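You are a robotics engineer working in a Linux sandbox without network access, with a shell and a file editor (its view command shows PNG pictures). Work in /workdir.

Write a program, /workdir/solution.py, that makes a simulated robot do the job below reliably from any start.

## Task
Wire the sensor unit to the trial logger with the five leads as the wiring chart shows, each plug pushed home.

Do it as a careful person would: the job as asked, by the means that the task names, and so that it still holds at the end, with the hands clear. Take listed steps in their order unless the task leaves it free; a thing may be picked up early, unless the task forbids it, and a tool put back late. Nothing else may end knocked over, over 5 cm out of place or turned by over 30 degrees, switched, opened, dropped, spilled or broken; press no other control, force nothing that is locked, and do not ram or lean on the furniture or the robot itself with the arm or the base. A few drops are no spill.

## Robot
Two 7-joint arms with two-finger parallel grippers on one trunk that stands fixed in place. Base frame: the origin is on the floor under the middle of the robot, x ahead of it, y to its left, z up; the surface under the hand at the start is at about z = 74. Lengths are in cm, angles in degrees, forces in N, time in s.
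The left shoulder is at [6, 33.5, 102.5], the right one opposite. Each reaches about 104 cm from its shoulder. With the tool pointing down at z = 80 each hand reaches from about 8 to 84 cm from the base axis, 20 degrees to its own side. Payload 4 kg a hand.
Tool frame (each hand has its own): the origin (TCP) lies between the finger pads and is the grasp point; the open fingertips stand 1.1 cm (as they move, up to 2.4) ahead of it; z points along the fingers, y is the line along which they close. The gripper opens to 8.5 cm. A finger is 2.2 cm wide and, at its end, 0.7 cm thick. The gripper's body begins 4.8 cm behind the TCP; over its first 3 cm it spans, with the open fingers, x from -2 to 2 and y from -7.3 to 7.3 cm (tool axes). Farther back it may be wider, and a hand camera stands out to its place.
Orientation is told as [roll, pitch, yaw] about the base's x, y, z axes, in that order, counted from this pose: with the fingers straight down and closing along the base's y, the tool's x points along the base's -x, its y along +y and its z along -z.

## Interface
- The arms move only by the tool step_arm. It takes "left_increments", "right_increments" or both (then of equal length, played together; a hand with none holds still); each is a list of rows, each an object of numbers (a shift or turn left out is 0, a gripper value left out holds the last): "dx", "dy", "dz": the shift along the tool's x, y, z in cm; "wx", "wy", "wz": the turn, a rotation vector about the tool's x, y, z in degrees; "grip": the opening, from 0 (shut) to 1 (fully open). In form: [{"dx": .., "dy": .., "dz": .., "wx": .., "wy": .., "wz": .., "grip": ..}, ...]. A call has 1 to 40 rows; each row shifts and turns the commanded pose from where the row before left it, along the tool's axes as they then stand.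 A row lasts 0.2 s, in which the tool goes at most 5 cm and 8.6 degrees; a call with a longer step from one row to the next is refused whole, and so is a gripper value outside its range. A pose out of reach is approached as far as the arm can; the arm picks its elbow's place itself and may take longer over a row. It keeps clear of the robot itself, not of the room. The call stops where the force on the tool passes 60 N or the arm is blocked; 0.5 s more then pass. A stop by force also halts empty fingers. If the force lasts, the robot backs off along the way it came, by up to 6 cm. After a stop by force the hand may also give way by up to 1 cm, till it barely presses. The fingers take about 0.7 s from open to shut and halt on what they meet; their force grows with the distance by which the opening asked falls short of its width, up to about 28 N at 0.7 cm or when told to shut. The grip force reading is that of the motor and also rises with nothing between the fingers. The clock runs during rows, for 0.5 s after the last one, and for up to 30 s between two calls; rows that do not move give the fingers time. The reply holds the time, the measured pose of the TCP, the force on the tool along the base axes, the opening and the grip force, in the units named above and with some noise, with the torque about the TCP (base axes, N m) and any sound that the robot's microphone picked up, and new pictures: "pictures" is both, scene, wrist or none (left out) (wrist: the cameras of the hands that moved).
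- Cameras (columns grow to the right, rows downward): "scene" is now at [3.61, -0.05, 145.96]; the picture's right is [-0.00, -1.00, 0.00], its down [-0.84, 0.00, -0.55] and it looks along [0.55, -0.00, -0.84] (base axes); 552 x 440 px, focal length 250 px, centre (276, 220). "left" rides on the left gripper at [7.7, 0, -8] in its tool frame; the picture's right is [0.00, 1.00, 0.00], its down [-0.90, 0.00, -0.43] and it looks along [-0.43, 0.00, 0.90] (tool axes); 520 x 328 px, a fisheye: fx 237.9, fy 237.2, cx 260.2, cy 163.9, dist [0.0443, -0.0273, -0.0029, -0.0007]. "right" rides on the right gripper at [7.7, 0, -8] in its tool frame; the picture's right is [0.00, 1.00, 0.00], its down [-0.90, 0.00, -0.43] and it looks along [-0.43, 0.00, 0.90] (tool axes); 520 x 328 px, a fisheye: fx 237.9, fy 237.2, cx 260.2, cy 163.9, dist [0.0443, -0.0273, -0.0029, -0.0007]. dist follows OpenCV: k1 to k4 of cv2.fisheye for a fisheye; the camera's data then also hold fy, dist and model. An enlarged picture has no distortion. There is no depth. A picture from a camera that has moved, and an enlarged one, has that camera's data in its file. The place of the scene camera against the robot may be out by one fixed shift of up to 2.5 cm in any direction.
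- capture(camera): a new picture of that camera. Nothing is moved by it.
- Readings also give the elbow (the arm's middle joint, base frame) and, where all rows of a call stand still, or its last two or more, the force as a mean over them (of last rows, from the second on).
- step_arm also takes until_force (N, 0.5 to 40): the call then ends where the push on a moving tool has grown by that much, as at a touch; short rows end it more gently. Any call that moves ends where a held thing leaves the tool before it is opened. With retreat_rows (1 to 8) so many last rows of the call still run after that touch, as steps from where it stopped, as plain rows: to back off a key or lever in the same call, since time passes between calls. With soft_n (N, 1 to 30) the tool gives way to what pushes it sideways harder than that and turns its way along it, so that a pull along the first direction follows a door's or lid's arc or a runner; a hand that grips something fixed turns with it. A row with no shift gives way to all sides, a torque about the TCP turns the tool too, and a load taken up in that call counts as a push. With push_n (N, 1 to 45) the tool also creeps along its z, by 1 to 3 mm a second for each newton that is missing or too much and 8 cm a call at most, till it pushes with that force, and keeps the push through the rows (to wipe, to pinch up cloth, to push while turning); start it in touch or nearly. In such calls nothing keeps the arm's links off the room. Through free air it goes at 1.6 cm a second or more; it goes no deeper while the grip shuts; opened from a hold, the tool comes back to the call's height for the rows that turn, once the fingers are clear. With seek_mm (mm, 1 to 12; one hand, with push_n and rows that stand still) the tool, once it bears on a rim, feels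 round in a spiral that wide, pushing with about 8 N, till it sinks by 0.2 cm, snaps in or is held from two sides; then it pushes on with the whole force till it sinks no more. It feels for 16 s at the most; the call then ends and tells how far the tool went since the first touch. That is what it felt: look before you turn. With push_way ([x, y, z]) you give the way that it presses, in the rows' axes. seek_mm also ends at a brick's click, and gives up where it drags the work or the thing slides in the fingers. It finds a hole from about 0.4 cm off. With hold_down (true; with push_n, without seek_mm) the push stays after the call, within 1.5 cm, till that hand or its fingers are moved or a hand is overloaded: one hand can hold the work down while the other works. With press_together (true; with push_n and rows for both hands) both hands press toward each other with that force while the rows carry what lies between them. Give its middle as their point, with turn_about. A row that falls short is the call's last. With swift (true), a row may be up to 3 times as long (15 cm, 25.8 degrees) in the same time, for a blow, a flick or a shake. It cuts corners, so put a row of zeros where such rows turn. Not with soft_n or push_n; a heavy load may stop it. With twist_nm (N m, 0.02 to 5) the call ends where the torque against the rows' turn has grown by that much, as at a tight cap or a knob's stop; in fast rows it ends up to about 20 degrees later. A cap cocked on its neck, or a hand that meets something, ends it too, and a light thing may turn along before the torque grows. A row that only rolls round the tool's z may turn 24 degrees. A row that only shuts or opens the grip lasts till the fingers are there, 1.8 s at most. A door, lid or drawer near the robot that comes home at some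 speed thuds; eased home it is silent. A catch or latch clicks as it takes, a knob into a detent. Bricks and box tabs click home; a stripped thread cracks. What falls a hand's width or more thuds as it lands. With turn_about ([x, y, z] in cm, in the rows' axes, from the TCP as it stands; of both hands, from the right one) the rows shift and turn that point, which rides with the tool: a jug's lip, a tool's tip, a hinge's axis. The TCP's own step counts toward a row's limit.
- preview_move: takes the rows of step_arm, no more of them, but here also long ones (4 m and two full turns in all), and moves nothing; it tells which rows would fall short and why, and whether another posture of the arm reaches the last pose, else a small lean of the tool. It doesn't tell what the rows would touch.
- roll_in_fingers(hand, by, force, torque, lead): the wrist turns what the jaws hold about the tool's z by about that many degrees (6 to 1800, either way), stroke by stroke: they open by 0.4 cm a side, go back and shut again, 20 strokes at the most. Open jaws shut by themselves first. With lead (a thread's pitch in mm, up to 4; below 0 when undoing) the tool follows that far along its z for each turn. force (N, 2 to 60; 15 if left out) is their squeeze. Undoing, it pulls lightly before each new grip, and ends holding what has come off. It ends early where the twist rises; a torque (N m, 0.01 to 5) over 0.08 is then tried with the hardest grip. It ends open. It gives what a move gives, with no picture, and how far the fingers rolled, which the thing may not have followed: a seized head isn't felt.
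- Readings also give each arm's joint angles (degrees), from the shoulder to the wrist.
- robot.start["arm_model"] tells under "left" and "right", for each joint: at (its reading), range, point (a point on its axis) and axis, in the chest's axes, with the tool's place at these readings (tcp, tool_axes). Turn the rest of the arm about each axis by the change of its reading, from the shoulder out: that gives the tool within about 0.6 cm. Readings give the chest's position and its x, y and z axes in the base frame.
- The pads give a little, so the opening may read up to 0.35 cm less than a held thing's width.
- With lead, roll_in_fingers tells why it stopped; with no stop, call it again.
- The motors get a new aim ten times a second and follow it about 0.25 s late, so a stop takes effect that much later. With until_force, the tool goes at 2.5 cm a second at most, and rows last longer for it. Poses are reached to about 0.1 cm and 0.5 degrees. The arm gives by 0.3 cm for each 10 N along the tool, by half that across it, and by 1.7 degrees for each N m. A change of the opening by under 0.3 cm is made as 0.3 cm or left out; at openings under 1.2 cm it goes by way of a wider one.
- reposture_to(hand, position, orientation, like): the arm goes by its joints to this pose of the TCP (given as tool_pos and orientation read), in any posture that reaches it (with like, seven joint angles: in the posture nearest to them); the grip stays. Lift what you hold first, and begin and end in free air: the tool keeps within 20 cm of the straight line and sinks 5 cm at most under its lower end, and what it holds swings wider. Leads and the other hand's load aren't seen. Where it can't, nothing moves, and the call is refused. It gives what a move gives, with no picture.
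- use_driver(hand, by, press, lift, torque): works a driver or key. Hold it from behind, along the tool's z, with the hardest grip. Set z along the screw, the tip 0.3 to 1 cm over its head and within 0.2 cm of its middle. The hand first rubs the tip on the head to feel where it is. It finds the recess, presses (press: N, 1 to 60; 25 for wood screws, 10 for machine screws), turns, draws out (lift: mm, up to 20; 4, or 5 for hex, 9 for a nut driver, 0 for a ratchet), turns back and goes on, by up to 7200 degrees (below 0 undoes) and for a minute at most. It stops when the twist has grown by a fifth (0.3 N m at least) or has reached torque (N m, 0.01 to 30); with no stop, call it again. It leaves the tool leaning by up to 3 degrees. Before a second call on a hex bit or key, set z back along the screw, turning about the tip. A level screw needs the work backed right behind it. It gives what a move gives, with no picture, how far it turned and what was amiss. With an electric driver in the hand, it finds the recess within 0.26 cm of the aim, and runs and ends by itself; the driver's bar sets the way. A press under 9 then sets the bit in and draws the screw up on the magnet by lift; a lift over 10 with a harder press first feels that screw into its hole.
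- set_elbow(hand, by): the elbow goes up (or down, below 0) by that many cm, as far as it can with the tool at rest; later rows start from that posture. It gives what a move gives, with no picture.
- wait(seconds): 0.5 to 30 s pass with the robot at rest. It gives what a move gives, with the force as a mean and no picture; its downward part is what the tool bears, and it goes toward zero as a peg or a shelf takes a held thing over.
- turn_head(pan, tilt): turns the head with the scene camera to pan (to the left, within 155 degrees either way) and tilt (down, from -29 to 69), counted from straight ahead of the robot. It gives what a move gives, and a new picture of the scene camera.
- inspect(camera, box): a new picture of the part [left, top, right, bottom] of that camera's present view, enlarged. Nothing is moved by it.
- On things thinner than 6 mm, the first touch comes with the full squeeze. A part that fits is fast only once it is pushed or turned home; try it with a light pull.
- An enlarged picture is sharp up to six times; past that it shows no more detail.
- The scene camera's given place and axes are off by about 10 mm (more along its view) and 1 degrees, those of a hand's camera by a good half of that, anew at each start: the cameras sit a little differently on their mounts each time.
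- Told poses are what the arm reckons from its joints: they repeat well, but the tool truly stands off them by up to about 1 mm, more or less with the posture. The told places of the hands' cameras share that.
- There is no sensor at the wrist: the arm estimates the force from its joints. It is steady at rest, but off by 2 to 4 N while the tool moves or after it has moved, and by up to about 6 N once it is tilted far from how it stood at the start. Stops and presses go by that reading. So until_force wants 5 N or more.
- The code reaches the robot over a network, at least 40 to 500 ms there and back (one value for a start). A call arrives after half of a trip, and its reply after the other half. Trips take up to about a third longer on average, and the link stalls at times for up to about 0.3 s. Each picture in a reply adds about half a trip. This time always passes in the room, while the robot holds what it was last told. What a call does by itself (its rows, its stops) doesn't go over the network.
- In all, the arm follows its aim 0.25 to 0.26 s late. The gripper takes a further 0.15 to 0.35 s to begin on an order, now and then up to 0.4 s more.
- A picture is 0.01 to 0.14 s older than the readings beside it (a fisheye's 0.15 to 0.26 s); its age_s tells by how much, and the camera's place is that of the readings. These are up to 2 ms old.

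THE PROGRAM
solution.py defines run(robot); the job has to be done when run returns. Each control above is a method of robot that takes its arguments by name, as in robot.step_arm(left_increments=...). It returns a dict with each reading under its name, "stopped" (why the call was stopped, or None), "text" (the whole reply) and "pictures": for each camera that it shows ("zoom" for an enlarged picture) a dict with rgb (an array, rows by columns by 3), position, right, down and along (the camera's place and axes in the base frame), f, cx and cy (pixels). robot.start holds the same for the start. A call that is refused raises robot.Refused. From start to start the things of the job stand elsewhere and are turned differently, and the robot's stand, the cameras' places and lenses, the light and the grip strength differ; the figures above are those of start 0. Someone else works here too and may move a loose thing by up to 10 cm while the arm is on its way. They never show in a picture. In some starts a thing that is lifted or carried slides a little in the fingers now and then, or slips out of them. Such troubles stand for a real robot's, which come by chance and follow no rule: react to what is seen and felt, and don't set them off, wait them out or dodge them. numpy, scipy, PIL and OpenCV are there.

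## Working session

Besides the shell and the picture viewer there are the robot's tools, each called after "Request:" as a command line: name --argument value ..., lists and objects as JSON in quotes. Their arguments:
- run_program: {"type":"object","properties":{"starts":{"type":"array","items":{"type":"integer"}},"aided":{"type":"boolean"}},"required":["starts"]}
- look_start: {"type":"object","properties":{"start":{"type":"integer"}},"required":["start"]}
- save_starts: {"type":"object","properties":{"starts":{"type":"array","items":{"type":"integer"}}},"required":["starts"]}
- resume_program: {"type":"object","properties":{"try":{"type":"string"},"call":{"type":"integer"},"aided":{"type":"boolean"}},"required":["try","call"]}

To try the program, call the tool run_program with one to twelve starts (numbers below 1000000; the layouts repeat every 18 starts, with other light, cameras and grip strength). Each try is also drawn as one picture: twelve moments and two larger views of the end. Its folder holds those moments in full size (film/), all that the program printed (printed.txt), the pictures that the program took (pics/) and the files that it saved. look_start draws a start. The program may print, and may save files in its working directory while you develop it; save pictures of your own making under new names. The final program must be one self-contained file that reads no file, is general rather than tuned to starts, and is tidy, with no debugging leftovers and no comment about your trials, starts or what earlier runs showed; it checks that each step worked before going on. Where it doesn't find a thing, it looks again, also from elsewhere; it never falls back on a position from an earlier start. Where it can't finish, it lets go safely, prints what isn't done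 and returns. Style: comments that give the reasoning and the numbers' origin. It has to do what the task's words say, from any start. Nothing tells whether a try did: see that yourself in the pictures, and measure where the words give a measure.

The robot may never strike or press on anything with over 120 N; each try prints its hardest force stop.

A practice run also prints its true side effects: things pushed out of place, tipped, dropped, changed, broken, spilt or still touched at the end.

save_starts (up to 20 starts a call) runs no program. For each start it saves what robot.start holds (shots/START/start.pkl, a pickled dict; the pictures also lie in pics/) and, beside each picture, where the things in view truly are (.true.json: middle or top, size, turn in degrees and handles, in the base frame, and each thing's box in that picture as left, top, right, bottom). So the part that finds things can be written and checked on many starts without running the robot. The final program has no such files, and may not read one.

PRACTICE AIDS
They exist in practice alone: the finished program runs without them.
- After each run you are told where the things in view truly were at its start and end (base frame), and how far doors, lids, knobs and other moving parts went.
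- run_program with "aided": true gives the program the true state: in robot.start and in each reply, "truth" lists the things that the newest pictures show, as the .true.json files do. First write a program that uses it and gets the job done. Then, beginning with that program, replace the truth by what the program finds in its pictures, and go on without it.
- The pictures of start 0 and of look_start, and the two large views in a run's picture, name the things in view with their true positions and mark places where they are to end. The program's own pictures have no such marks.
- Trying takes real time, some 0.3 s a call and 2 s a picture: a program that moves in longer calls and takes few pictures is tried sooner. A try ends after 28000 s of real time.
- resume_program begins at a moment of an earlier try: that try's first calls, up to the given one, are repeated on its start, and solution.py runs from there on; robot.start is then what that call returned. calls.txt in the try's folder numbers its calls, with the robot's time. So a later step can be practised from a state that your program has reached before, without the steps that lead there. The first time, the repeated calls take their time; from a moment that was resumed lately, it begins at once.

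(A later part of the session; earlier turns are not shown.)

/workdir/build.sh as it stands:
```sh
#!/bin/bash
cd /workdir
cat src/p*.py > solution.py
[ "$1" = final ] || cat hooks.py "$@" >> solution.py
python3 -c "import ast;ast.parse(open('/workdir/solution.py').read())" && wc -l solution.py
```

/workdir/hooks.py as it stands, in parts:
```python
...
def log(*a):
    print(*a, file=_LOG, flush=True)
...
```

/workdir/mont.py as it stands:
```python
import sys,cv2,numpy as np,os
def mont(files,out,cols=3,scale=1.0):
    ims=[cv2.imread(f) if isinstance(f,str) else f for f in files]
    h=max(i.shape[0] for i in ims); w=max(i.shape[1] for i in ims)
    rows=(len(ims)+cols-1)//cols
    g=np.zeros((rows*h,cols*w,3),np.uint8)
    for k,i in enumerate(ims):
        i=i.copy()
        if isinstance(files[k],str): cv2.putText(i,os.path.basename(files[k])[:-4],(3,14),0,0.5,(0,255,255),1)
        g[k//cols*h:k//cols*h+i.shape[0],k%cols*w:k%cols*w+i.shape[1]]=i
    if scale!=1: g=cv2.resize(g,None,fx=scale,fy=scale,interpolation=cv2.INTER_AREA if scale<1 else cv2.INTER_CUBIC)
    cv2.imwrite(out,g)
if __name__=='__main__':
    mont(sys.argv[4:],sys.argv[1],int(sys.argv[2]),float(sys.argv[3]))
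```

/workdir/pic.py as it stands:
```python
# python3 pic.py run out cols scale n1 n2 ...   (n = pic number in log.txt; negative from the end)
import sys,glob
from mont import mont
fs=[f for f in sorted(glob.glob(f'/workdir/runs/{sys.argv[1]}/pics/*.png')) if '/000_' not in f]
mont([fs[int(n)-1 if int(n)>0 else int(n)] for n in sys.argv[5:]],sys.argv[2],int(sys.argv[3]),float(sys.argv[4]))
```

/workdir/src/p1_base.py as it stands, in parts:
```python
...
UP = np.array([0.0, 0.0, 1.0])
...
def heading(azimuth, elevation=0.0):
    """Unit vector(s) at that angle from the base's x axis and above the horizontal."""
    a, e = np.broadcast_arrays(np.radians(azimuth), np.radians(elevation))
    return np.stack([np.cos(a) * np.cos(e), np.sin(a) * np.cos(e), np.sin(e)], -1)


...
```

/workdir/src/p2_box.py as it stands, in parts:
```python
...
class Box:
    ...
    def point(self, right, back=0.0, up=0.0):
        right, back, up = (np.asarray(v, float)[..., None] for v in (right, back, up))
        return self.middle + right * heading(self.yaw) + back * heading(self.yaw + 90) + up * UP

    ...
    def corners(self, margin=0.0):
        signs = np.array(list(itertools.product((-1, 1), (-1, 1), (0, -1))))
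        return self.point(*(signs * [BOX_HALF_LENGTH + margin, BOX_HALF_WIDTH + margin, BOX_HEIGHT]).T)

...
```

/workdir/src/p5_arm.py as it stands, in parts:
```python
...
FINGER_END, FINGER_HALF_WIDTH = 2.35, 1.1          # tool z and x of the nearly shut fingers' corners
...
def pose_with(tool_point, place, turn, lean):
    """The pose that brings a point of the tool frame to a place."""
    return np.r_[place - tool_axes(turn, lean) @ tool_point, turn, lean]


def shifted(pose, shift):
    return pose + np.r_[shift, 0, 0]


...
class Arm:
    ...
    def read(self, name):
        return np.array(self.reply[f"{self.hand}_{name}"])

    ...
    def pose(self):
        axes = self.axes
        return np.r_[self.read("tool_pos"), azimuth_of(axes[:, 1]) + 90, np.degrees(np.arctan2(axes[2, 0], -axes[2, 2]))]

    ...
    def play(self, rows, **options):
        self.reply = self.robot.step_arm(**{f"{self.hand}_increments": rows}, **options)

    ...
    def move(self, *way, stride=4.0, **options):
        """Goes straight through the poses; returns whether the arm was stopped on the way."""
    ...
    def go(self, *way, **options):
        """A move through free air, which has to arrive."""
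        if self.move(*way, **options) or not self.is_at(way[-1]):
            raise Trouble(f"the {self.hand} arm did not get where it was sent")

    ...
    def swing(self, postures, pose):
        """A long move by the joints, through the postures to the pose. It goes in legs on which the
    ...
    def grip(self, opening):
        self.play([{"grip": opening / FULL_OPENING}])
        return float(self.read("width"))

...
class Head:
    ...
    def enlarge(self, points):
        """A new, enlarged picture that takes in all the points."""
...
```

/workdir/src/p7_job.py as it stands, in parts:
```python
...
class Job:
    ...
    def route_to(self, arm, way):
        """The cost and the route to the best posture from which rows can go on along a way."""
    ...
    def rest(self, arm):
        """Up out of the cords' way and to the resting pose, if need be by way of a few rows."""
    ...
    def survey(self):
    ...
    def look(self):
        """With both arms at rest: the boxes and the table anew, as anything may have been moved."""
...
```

```bash
cd /workdir && for s in 6 8 15 1 7; do echo == $s; grep -A8 ">> tip_box" runs/016_start$s/log.txt | grep -B2 "inspect" | cut -c1-100 | grep -v "^--"; done; python3 pic.py 016_start8 v/a.png 2 1.0 19 24
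```

```text
== 6
   #50 step t118.2 r [69.07,13.86,81.85] o-35.2,30.1 F[-0.7,-0.1,0.0] w0.0/21.1 q[29,59,-20,68,-130,
   #51 step t121.4 r [70.88,13.8,80.03] o-35.7,30.0 F[1.6,0.1,4.3] w0.0/21.1 q[28,62,-21,65,-129,-26
   #52 inspect scene pic19
   #75 step t168.1 r [67.67,13.58,82.29] o-20.0,25.3 F[0.1,0.8,1.1] w0.0/21.4 q[30,65,-26,46,-145,-5
   #76 step t171.2 r [69.28,13.14,79.66] o-19.6,25.2 F[1.5,-0.7,0.3] w0.0/21.1 q[30,69,-27,43,-144,-
   #77 inspect scene pic24
   #99 step t214.2 r [66.32,13.29,82.1] o-20.1,22.4 F[-0.8,0.3,-0.1] w0.0/21.3 q[32,63,-24,50,-145,-
   #100 step t217.4 r [67.85,12.88,79.58] o-19.9,22.3 F[0.4,-1.0,-0.1] w0.0/21.2 q[31,67,-25,48,-144
   #101 inspect scene pic29
== 8
   #49 step t117.3 l [67.2,-5.71,82.11] o-19.8,-32.1 F[-0.7,-0.2,0.1] w0.0/25.2 q[16,61,-38,63,-134,
   #50 step t120.4 l [68.81,-5.58,79.78] o-19.6,-31.4 F[-2.2,0.5,1.5] w0.0/25.2 q[16,64,-38,60,-134,
   #51 inspect scene pic19
   #72 step t162.2 l [66.06,-5.34,82.03] o-20.0,-36.2 F[0.4,0.2,-1.0] w0.0/25.4 q[15,60,-39,67,-134,
   #73 step t165.4 l [67.57,-5.61,79.84] o-20.0,-36.1 F[1.4,1.1,-1.0] w0.0/25.3 q[15,63,-39,64,-134,
   #74 inspect scene pic24
   #95 step t202.6 l [64.92,-4.77,82.1] o-20.0,-36.2 F[-1.3,0.8,1.4] w0.0/25.1 q[13,59,-41,70,-132,-
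   #96 step t205.8 l [66.41,-4.98,79.99] o-19.9,-36.1 F[-0.4,0.2,1.5] w0.0/25.1 q[14,62,-40,67,-131,
   #97 inspect scene pic29
   #118 step t246.5 l [60.73,-9.0,82.08] o-19.9,-51.6 F[0.2,0.2,0.6] w0.0/25.2 q[16,59,-42,72,-137,-
   #119 step t249.6 l [62.17,-9.44,79.98] o-19.8,-51.2 F[0.7,1.4,1.5] w0.0/25.0 q[16,62,-41,68,-136,
   #120 inspect scene pic34
== 15
   #49 step t120.2 l [63.45,-14.21,82.13] o-20.0,-26.8 F[0.9,-0.2,0.1] w0.0/22.9 q[30,61,-29,57,-140
   #50 step t123.4 l [64.57,-14.57,81.3] o-20.1,-26.9 F[-9.5,3.9,18.9] w0.0/23.1 q[30,64,-30,54,-140
   #51 inspect scene pic19
   #74 step t171.2 l [62.33,-14.74,82.03] o-20.1,-32.4 F[1.0,-0.7,-0.9] w0.0/23.4 q[29,61,-31,59,-13
   #75 step t174.4 l [63.89,-14.55,79.4] o-19.6,-32.1 F[2.0,1.0,-1.2] w0.0/23.2 q[28,65,-32,56,-139,
   #76 inspect scene pic24
== 1
   #355 step t675.8 l [60.83,11.68,82.02] o-19.9,-36.8 F[-1.1,-1.7,0.4] w0.0/21.4 q[-14,56,-57,95,-1
   #356 step t678.9 l [62.18,11.46,76.62] o-19.8,-37.0 F[-11.6,2.7,18.9] w0.0/20.5 q[-11,61,-51,94,-
   #357 inspect scene pic93
   #433 step t826.8 l [60.89,11.58,82.04] o-20.1,-36.9 F[-1.9,-1.6,-0.3] w0.0/21.1 q[-14,56,-57,95,-
   #434 step t829.9 l [62.22,11.41,76.61] o-20.0,-37.0 F[-9.5,1.8,14.9] w0.0/21.4 q[-11,61,-51,94,-1
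   #435 inspect scene pic111
== 7
   #293 step t525.5 r [62.31,-6.35,82.32] o-19.8,35.2 F[-3.9,-2.0,4.4] w0.0/23.8 q[-6,57,-54,88,-118
   #294 step t528.6 r [63.74,-6.45,81.2] o-19.6,35.2 F[-5.5,-4.3,13.1] w0.0/23.6 q[-5,59,-53,86,-117
   #295 inspect scene pic79
   #331 step t593.3 l [61.07,0.93,82.08] o-20.0,-28.1 F[-0.1,-0.6,-0.7] w0.0/23.1 q[10,51,-36,86,-13
   #332 step t596.5 l [62.08,0.63,81.37] o-19.9,-28.3 F[-13.2,0.5,18.9] w0.0/23.4 q[10,53,-36,84,-13
   #333 inspect scene pic88
```

View /workdir/v/a.png

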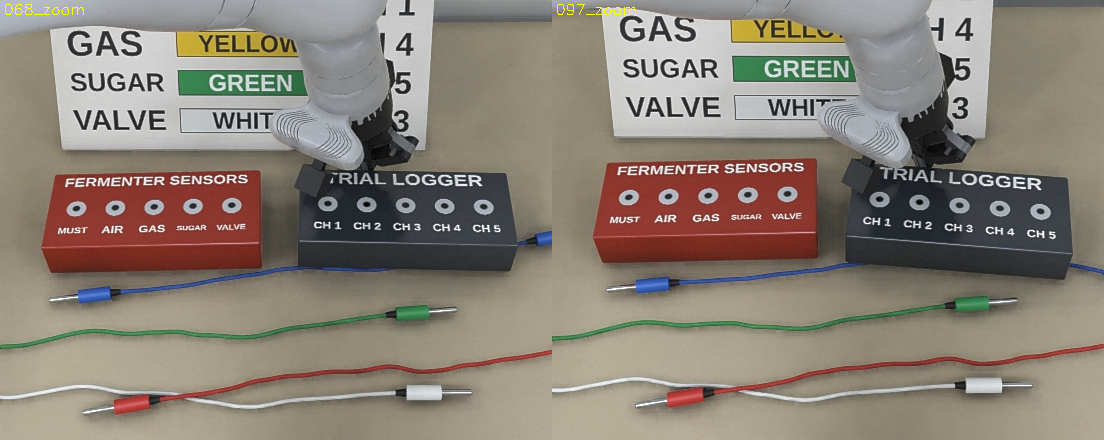

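```bash
cd /workdir && cat > e2.py <<'E'

def _work(self):
    for arm in self.arms:
        arm.move(np.r_[arm.rest_pose[0] - 6, arm.side * 45, arm.pose[2:]])
        self.rest(arm)
    self.head = Head(self.robot)
    self.survey()
    arm = self.arms[0]
    for which, up in ((1, 0.32), (0, 0.0)):
        box = self.boxes[which]
        back = heading(box.yaw + 90)
        spot = box.point(0, -5, -1.5)
        touches = [pose_with([-FINGER_HALF_WIDTH, 0, FINGER_END], spot, box.yaw - 90, lean) for lean in (-20, -35)]
        _, route, touch = min(((*self.route_to(arm, [shifted(t, 9 * UP - 2 * back), t]), t) for t in touches), key=first)
        arm.grip(0)
        arm.swing(route, shifted(touch, 9 * UP - 2 * back))
        arm.go(shifted(touch, -1 * back))
        log("touch", touch.round(2))
        arm.go(shifted(touch, -0.2 * back))
        row = dict(zip(("dx", "dy", "dz"), ((0.12 * back + up * UP) @ arm.axes).tolist()))
        arm.play([dict(zip(("dx", "dy", "dz"), ((0.3 * back) @ arm.axes).tolist())), {}, {}])
        for k in range(9):
            arm.play([row, {}, {}])
        self.head.enlarge(box.corners(4))
        self.robot.wait(seconds=20)
        arm.play([{}, {}])
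        self.head.enlarge(box.corners(4))
        arm.move(shifted(touch, -0.5 * back), stride=0.3)
        arm.move(shifted(touch, 9 * UP - 2 * back))
        self.rest(arm)
        self.look()
Job.work = _work
E
./build.sh e2.py
```

```text
1632 solution.py
```

Request:
run_program --starts '[8]'

```text
start 8: the program ran to its end; ended at 231 s after 95 calls; force stops 0; side effects: none; picture: runs/017_start8/film.png
truly, at the start (base frame, cm): red lead middle [46.1, -6.6, 74.3]; red plug middle [42.3, 18.0, 74.7], turned 1.0 degrees; red plug middle [49.2, -31.4, 74.7], turned -173.0 degrees; blue lead middle [58.1, -1.5, 74.2]; blue plug middle [54.6, 23.2, 74.7], turned -172.0 degrees; blue plug middle [61.8, -26.1, 75.0], turned 53.0 degrees; yellow lead middle [31.9, 2.7, 74.3]; yellow plug middle [31.2, 27.6, 74.7], turned -179.0 degrees; yellow plug middle [32.7, -22.2, 74.7], turned 2.0 degrees; green lead middle [50.3, 14.2, 74.3]; green plug middle [48.3, 39.0, 74.7], turned -176.0 degrees; green plug middle [52.4, -10.6, 74.7], turned 5.0 degrees; white lead middle [43.5, 13.9, 74.3]; white plug middle [43.5, 38.8, 74.7], turned 180.0 degrees; white plug middle [43.5, -10.9, 74.7], turned 0.0 degrees; trial logger middle [62.7, -9.5, 76.5], turned -92.0 degrees
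truly, at the end (base frame, cm): red lead middle [46.1, -6.6, 74.3]; red plug middle [42.3, 18.0, 74.7], turned 1.0 degrees; red plug middle [49.2, -31.4, 74.7], turned -173.0 degrees; blue lead middle [58.1, -1.5, 74.2]; blue plug middle [54.6, 23.2, 74.7], turned -173.0 degrees; blue plug middle [61.8, -26.1, 75.0], turned 56.0 degrees; yellow lead middle [31.9, 2.7, 74.3]; yellow plug middle [31.2, 27.6, 74.7], turned -179.0 degrees; yellow plug middle [32.7, -22.2, 74.7], turned 2.0 degrees; green lead middle [50.3, 14.2, 74.3]; green plug middle [48.3, 39.0, 74.7], turned -176.0 degrees; green plug middle [52.4, -10.6, 74.7], turned 5.0 degrees; white lead middle [43.5, 13.9, 74.3]; white plug middle [43.5, 38.8, 74.7], turned 180.0 degrees; white plug middle [43.5, -10.9, 74.7], turned 0.0 degrees
```

```bash
cd /workdir && sed -n '/^touch/,$p' runs/017_start8/log.txt | cut -c1-90 | grep -v "repo\|>>"; python3 pic.py 017_start8 v/a.png 2 1.0 -10 -9 -5 -4
```

```text
touch [  55.9    -9.26   79.23 -181.91  -20.  ]
   #50 step t121.4 l [55.68,-9.25,79.27] o-20.1,-1.6 F[-2.4,1.3,-2.3] w0.0/26.2 q[28,58,-3
   #51 step t122.7 l [55.85,-9.25,79.28] o-20.0,-1.6 F[-5.2,1.1,-0.1] w0.0/24.8 q[28,58,-3
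   #52 step t124.1 l [55.88,-9.25,79.33] o-19.7,-1.7 F[-6.7,1.2,-1.6] w0.0/24.9 q[28,59,-3
   #53 step t125.5 l [55.86,-9.26,79.55] o-19.5,-1.8 F[-6.7,2.0,-2.8] w0.0/25.2 q[28,58,-3
   #54 step t126.8 l [55.9,-9.27,79.78] o-19.4,-1.8 F[-8.5,0.9,-4.0] w0.0/24.8 q[28,58,-38
   #55 step t128.2 l [55.9,-9.31,80.03] o-19.3,-1.9 F[-7.8,3.8,-3.9] w0.0/24.5 q[28,58,-39
   #56 step t129.5 l [55.96,-9.32,80.4] o-19.2,-1.9 F[-8.3,1.3,-5.3] w0.0/25.0 q[28,58,-39
   #57 step t130.9 l [56.04,-9.3,80.67] o-19.2,-1.9 F[-7.3,0.9,-6.9] w0.0/24.9 q[27,58,-39
   #58 step t132.2 l [56.85,-9.25,81.51] o-20.1,-1.6 F[-1.5,1.4,-0.4] w0.0/25.0 q[27,58,-3
   #59 step t133.6 l [56.92,-9.22,81.81] o-20.1,-1.6 F[-1.8,1.2,-1.5] w0.0/25.5 q[27,57,-3
   #60 step t134.9 l [57.03,-9.22,82.09] o-20.1,-1.6 F[-0.8,2.5,-0.5] w0.0/25.4 q[27,57,-3
   #61 inspect scene pic19
   #62 wait  pic19
   #63 step t157.2 l [57.03,-9.22,82.09] o-20.1,-1.6 F[-0.8,2.5,-0.4] w0.0/25.4 q[27,57,-3
   #64 inspect scene pic20
   #65 step t160.7 l [55.41,-9.32,79.3] o-19.9,-2.2 F[-0.7,1.2,0.2] w0.0/25.2 q[28,58,-38,
   #66 step t162.2 l [53.86,-9.16,88.28] o-19.8,-2.0 F[0.2,-1.0,-0.2] w0.0/24.8 q[27,50,-4
   #69 inspect scene pic21
   #70 inspect scene pic22
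   #71 inspect scene pic23
  = track [<box [62.74, 16.33, 78.81] -88.7> 0.98]
  = track [<box [63.0, -9.51, 78.9] -91.9> 0.97]
   #72 step t174.4 l [42.01,53.97,102.0] o28.0,-64.8 F[-0.5,-1.1,-1.2] w0.0/25.7 q[-44,28,
   #74 step t182.8 l [54.91,16.14,79.17] o-20.1,1.2 F[-1.2,1.9,0.1] w0.0/25.6 q[6,42,-27,1
touch [  55.9    16.18   79.14 -178.71  -20.  ]
   #75 step t183.8 l [55.77,16.23,79.13] o-20.1,1.3 F[-0.7,0.3,-0.7] w0.0/25.7 q[5,43,-28,
   #76 step t185.1 l [55.87,16.18,79.15] o-19.9,1.2 F[-6.1,2.1,0.5] w0.0/24.8 q[5,43,-28,1
   #77 step t186.5 l [55.88,16.18,79.15] o-19.8,1.1 F[-8.5,2.8,1.3] w0.0/25.0 q[4,43,-28,1
   #78 step t187.9 l [55.88,16.18,79.15] o-19.7,1.1 F[-10.0,2.0,1.7] w0.0/24.6 q[4,43,-28,
   #79 step t189.2 l [55.89,16.18,79.15] o-19.6,1.1 F[-11.8,2.2,2.5] w0.0/24.8 q[4,43,-28,
   #80 step t190.6 l [55.89,16.18,79.16] o-19.5,1.1 F[-13.6,2.4,3.2] w0.0/25.0 q[4,43,-29,
   #81 step t191.9 l [55.9,16.18,79.16] o-19.5,1.1 F[-15.3,2.6,3.9] w0.0/25.0 q[4,43,-29,1
   #82 step t193.3 l [56.07,16.16,79.12] o-19.4,1.1 F[-13.7,1.0,2.3] w0.0/24.7 q[4,44,-29,
   #83 step t194.6 l [56.08,16.16,79.12] o-19.4,1.0 F[-16.0,1.4,4.1] w0.0/24.2 q[4,44,-29,
   #84 step t196.0 l [56.3,16.12,79.01] o-19.4,1.0 F[-14.2,2.1,3.3] w0.0/25.3 q[4,44,-29,1
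   #85 step t197.3 l [56.49,16.1,79.01] o-19.4,1.0 F[-13.9,3.6,2.3] w0.0/24.6 q[4,44,-29,1
   #86 inspect scene pic24
   #87 wait  pic24
   #88 step t219.6 l [56.51,16.11,79.01] o-19.4,1.1 F[-13.6,3.4,2.3] w0.0/24.7 q[4,44,-29,
   #89 inspect scene pic25
   #90 step t221.5 l [56.02,16.32,79.33] o-20.6,1.5 F[-1.5,2.7,0.1] w0.0/25.5 q[5,43,-27,1
   #91 step t222.9 l [53.81,16.17,88.08] o-20.2,1.4 F[0.0,0.9,-0.1] w0.0/25.1 q[-2,33,-39,
   #93 inspect scene pic26
   #94 inspect scene pic27
   #95 inspect scene pic28
  = track [<box [63.37, 16.32, 78.81] -88.6> 0.96]
  = track [<box [63.38, 16.32, 78.81] -88.5> 0.97]
  = track [<box [63.0, -9.51, 78.9] -91.9> 0.97]
real 133.74749088287354
```

View /workdir/v/a.png

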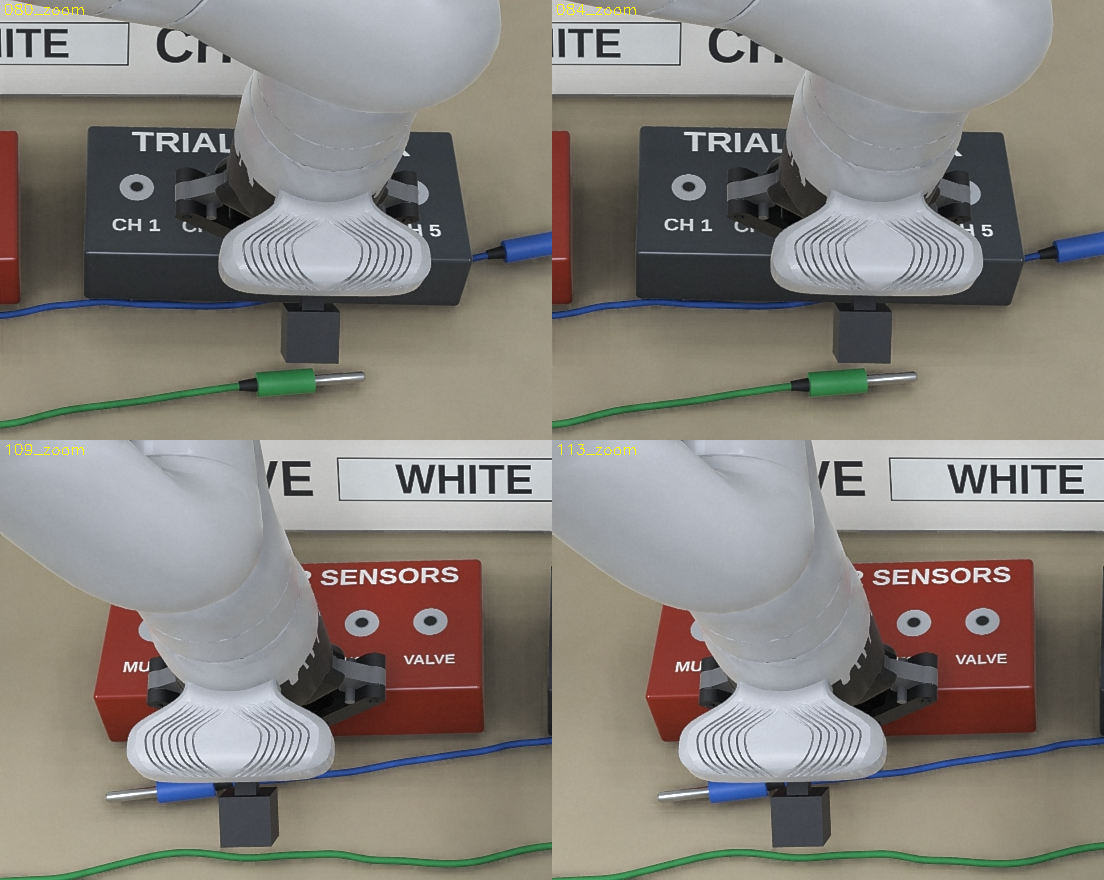

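```bash
cd /workdir && python3 - <<'E'
s=open('e2.py').read()
s=s.replace("for which, up in ((1, 0.32), (0, 0.0)):","for which, up, fwd, lean0 in ((1, 0.25, 0.13, -20), (0, 0.25, 0.17, -40)):")
s=s.replace("for lean in (-20, -35)]","for lean in (lean0,)]").replace("0.12 * back + up","fwd * back + up").replace("(0.3 * back)","(0.9 * back)").replace("-5, -1.5)","-5, -1.4)")
s=s.replace("        arm.move(shifted(touch, -0.5 * back), stride=0.3)","        arm.play([{k: -v for k, v in row.items()}] * 9)\n        arm.move(shifted(touch, -1.5 * back), stride=0.3)")
open('e2.py','w').write(s)
E
./build.sh e2.py
```

```text
1633 solution.py
```

Request:
run_program --starts '[8]' --aided true

```text
start 8: the program ran to its end; ended at 242 s after 97 calls; force stops 0; side effects: none; picture: runs/018_start8/film.png
truly, at the start (base frame, cm): red lead middle [46.1, -6.6, 74.3]; red plug middle [42.3, 18.0, 74.7], turned 1.0 degrees; red plug middle [49.2, -31.4, 74.7], turned -173.0 degrees; blue lead middle [58.1, -1.5, 74.2]; blue plug middle [54.6, 23.2, 74.7], turned -172.0 degrees; blue plug middle [61.8, -26.1, 75.0], turned 53.0 degrees; yellow lead middle [31.9, 2.7, 74.3]; yellow plug middle [31.2, 27.6, 74.7], turned -179.0 degrees; yellow plug middle [32.7, -22.2, 74.7], turned 2.0 degrees; green lead middle [50.3, 14.2, 74.3]; green plug middle [48.3, 39.0, 74.7], turned -176.0 degrees; green plug middle [52.4, -10.6, 74.7], turned 5.0 degrees; white lead middle [43.5, 13.9, 74.3]; white plug middle [43.5, 38.8, 74.7], turned 180.0 degrees; white plug middle [43.5, -10.9, 74.7], turned 0.0 degrees; trial logger middle [62.7, -9.5, 76.5], turned -92.0 degrees
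truly, at the end (base frame, cm): red lead middle [46.1, -6.6, 74.3]; red plug middle [42.3, 18.0, 74.7], turned 1.0 degrees; red plug middle [49.2, -31.4, 74.7], turned -173.0 degrees; blue lead middle [58.2, -1.5, 74.2]; blue plug middle [54.5, 23.2, 74.7], turned -173.0 degrees; blue plug middle [61.7, -26.1, 74.9], turned 49.0 degrees; yellow lead middle [31.9, 2.7, 74.3]; yellow plug middle [31.2, 27.6, 74.7], turned -179.0 degrees; yellow plug middle [32.7, -22.2, 74.7], turned 2.0 degrees; green lead middle [50.3, 14.2, 74.3]; green plug middle [48.3, 39.0, 74.7], turned -176.0 degrees; green plug middle [52.4, -10.6, 74.7], turned 5.0 degrees; white lead middle [43.5, 13.9, 74.3]; white plug middle [43.5, 38.8, 74.7], turned 180.0 degrees; white plug middle [43.5, -10.9, 74.7], turned 0.0 degrees
```

```bash
cd /workdir && sed -n '/^touch/,$p' runs/018_start8/log.txt | cut -c1-75 | grep -v "repo\|>>\|inspect"; python3 pic.py 018_start8 v/a.png 2 0.8 -10 -9 -5 -4
```

```text
touch [  55.89   -9.28   79.34 -181.67  -20.  ]
   #50 step t122.8 l [55.7,-9.21,79.34] o-19.8,-1.6 F[-0.2,0.9,0.1] w0.0/25
   #51 step t124.1 l [56.06,-9.4,79.34] o-19.7,-1.9 F[-7.7,4.2,1.7] w0.0/25
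   #52 step t125.5 l [56.08,-9.4,79.37] o-19.5,-1.9 F[-9.3,4.8,0.9] w0.0/25
   #53 step t126.8 l [56.3,-9.39,79.46] o-19.5,-2.0 F[-7.9,-0.5,-4.3] w0.0/
   #54 step t128.2 l [56.34,-9.4,79.6] o-19.3,-2.0 F[-8.7,2.5,-4.4] w0.0/25
   #55 step t129.5 l [56.6,-9.34,79.94] o-19.5,-1.9 F[-7.6,1.4,-3.7] w0.0/2
   #56 step t130.9 l [56.65,-9.35,80.11] o-19.4,-1.9 F[-7.5,1.6,-6.0] w0.0/
   #57 step t132.2 l [56.78,-9.42,80.39] o-19.3,-2.0 F[-7.6,1.5,-1.5] w0.0/
   #58 step t133.6 l [56.83,-9.39,80.58] o-19.2,-2.0 F[-7.3,1.0,-0.9] w0.0/
   #59 step t134.9 l [57.63,-9.31,81.29] o-20.1,-1.7 F[0.1,-0.6,0.4] w0.0/2
   #60 step t136.3 l [57.78,-9.29,81.61] o-20.2,-1.6 F[-1.2,0.3,-0.8] w0.0/
   #62 wait  pic19
   #63 step t158.7 l [57.77,-9.29,81.6] o-20.2,-1.7 F[-1.3,0.4,-0.8] w0.0/2
   #65 step t161.6 l [57.1,-9.3,80.77] o-21.6,-1.3 F[3.6,1.8,17.3] w0.0/24.
   #66 step t164.6 l [53.79,-9.13,77.95] o-18.6,-2.0 F[-0.9,0.1,0.5] w0.0/2
   #67 step t165.9 l [53.94,-9.2,88.32] o-19.6,-1.8 F[-2.4,2.1,0.2] w0.0/25
  = track [<box [62.74, 16.34, 78.8] -88.8> 0.98]
  = track [<box [63.8, -9.54, 78.91] -91.5> 0.97]
  = track [<box [63.8, -9.54, 78.91] -91.4> 0.97]
   #73 step t177.9 l [41.99,54.02,102.0] o28.1,-64.9 F[0.7,1.7,-0.2] w0.0/2
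   #75 step t188.5 l [54.39,16.14,78.43] o-40.0,1.2 F[-2.8,2.0,-0.6] w0.0/2
touch [  55.39   16.2    78.5  -178.87  -40.  ]
   #76 step t189.5 l [55.24,16.21,78.51] o-40.0,1.2 F[-2.9,1.4,-1.5] w0.0/2
   #77 step t190.8 l [55.69,16.07,78.49] o-39.6,1.0 F[-12.4,2.9,0.9] w0.0/2
   #78 step t192.2 l [55.78,16.11,78.58] o-39.3,1.0 F[-9.6,1.5,-1.5] w0.0/2
   #79 step t193.5 l [55.97,16.15,78.72] o-39.2,1.0 F[-8.3,0.8,-2.9] w0.0/2
   #80 step t194.9 l [56.21,16.2,78.99] o-39.2,1.0 F[-8.7,1.4,-5.5] w0.0/25
   #81 step t196.2 l [56.4,16.17,79.26] o-39.3,1.0 F[-8.1,2.2,-2.7] w0.0/24
   #82 step t197.6 l [56.64,16.21,79.5] o-39.3,1.0 F[-8.9,1.7,-5.6] w0.0/25
   #83 step t198.9 l [56.74,16.15,79.69] o-39.2,1.1 F[-10.5,2.4,-5.6] w0.0/
   #84 step t200.3 l [56.9,16.18,79.94] o-39.2,1.0 F[-9.0,4.5,-5.8] w0.0/24
   #85 step t201.6 l [57.49,16.28,80.53] o-40.0,1.2 F[-1.9,1.6,-0.3] w0.0/2
   #86 step t203.0 l [57.67,16.27,80.74] o-40.0,1.2 F[-0.8,2.1,1.1] w0.0/25
   #88 wait  pic24
   #89 step t225.3 l [57.66,16.26,80.73] o-40.0,1.2 F[-0.8,1.9,1.1] w0.0/25
   #91 step t228.2 l [56.14,16.24,78.54] o-40.0,1.2 F[-0.7,2.3,0.0] w0.0/25
   #92 step t230.6 l [53.87,16.15,78.55] o-40.0,1.2 F[-0.6,2.1,-2.1] w0.0/2
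   #93 step t232.0 l [53.39,16.11,87.51] o-39.9,0.9 F[-1.2,2.6,-3.3] w0.0/2
  = track [<box [64.29, 16.38, 78.8] -88.6> 0.96]
  = track [<box [64.29, 16.38, 78.8] -88.5> 0.97]
  = track [<box [63.8, -9.55, 78.91] -91.4> 0.98]
real 141.05238437652588
```

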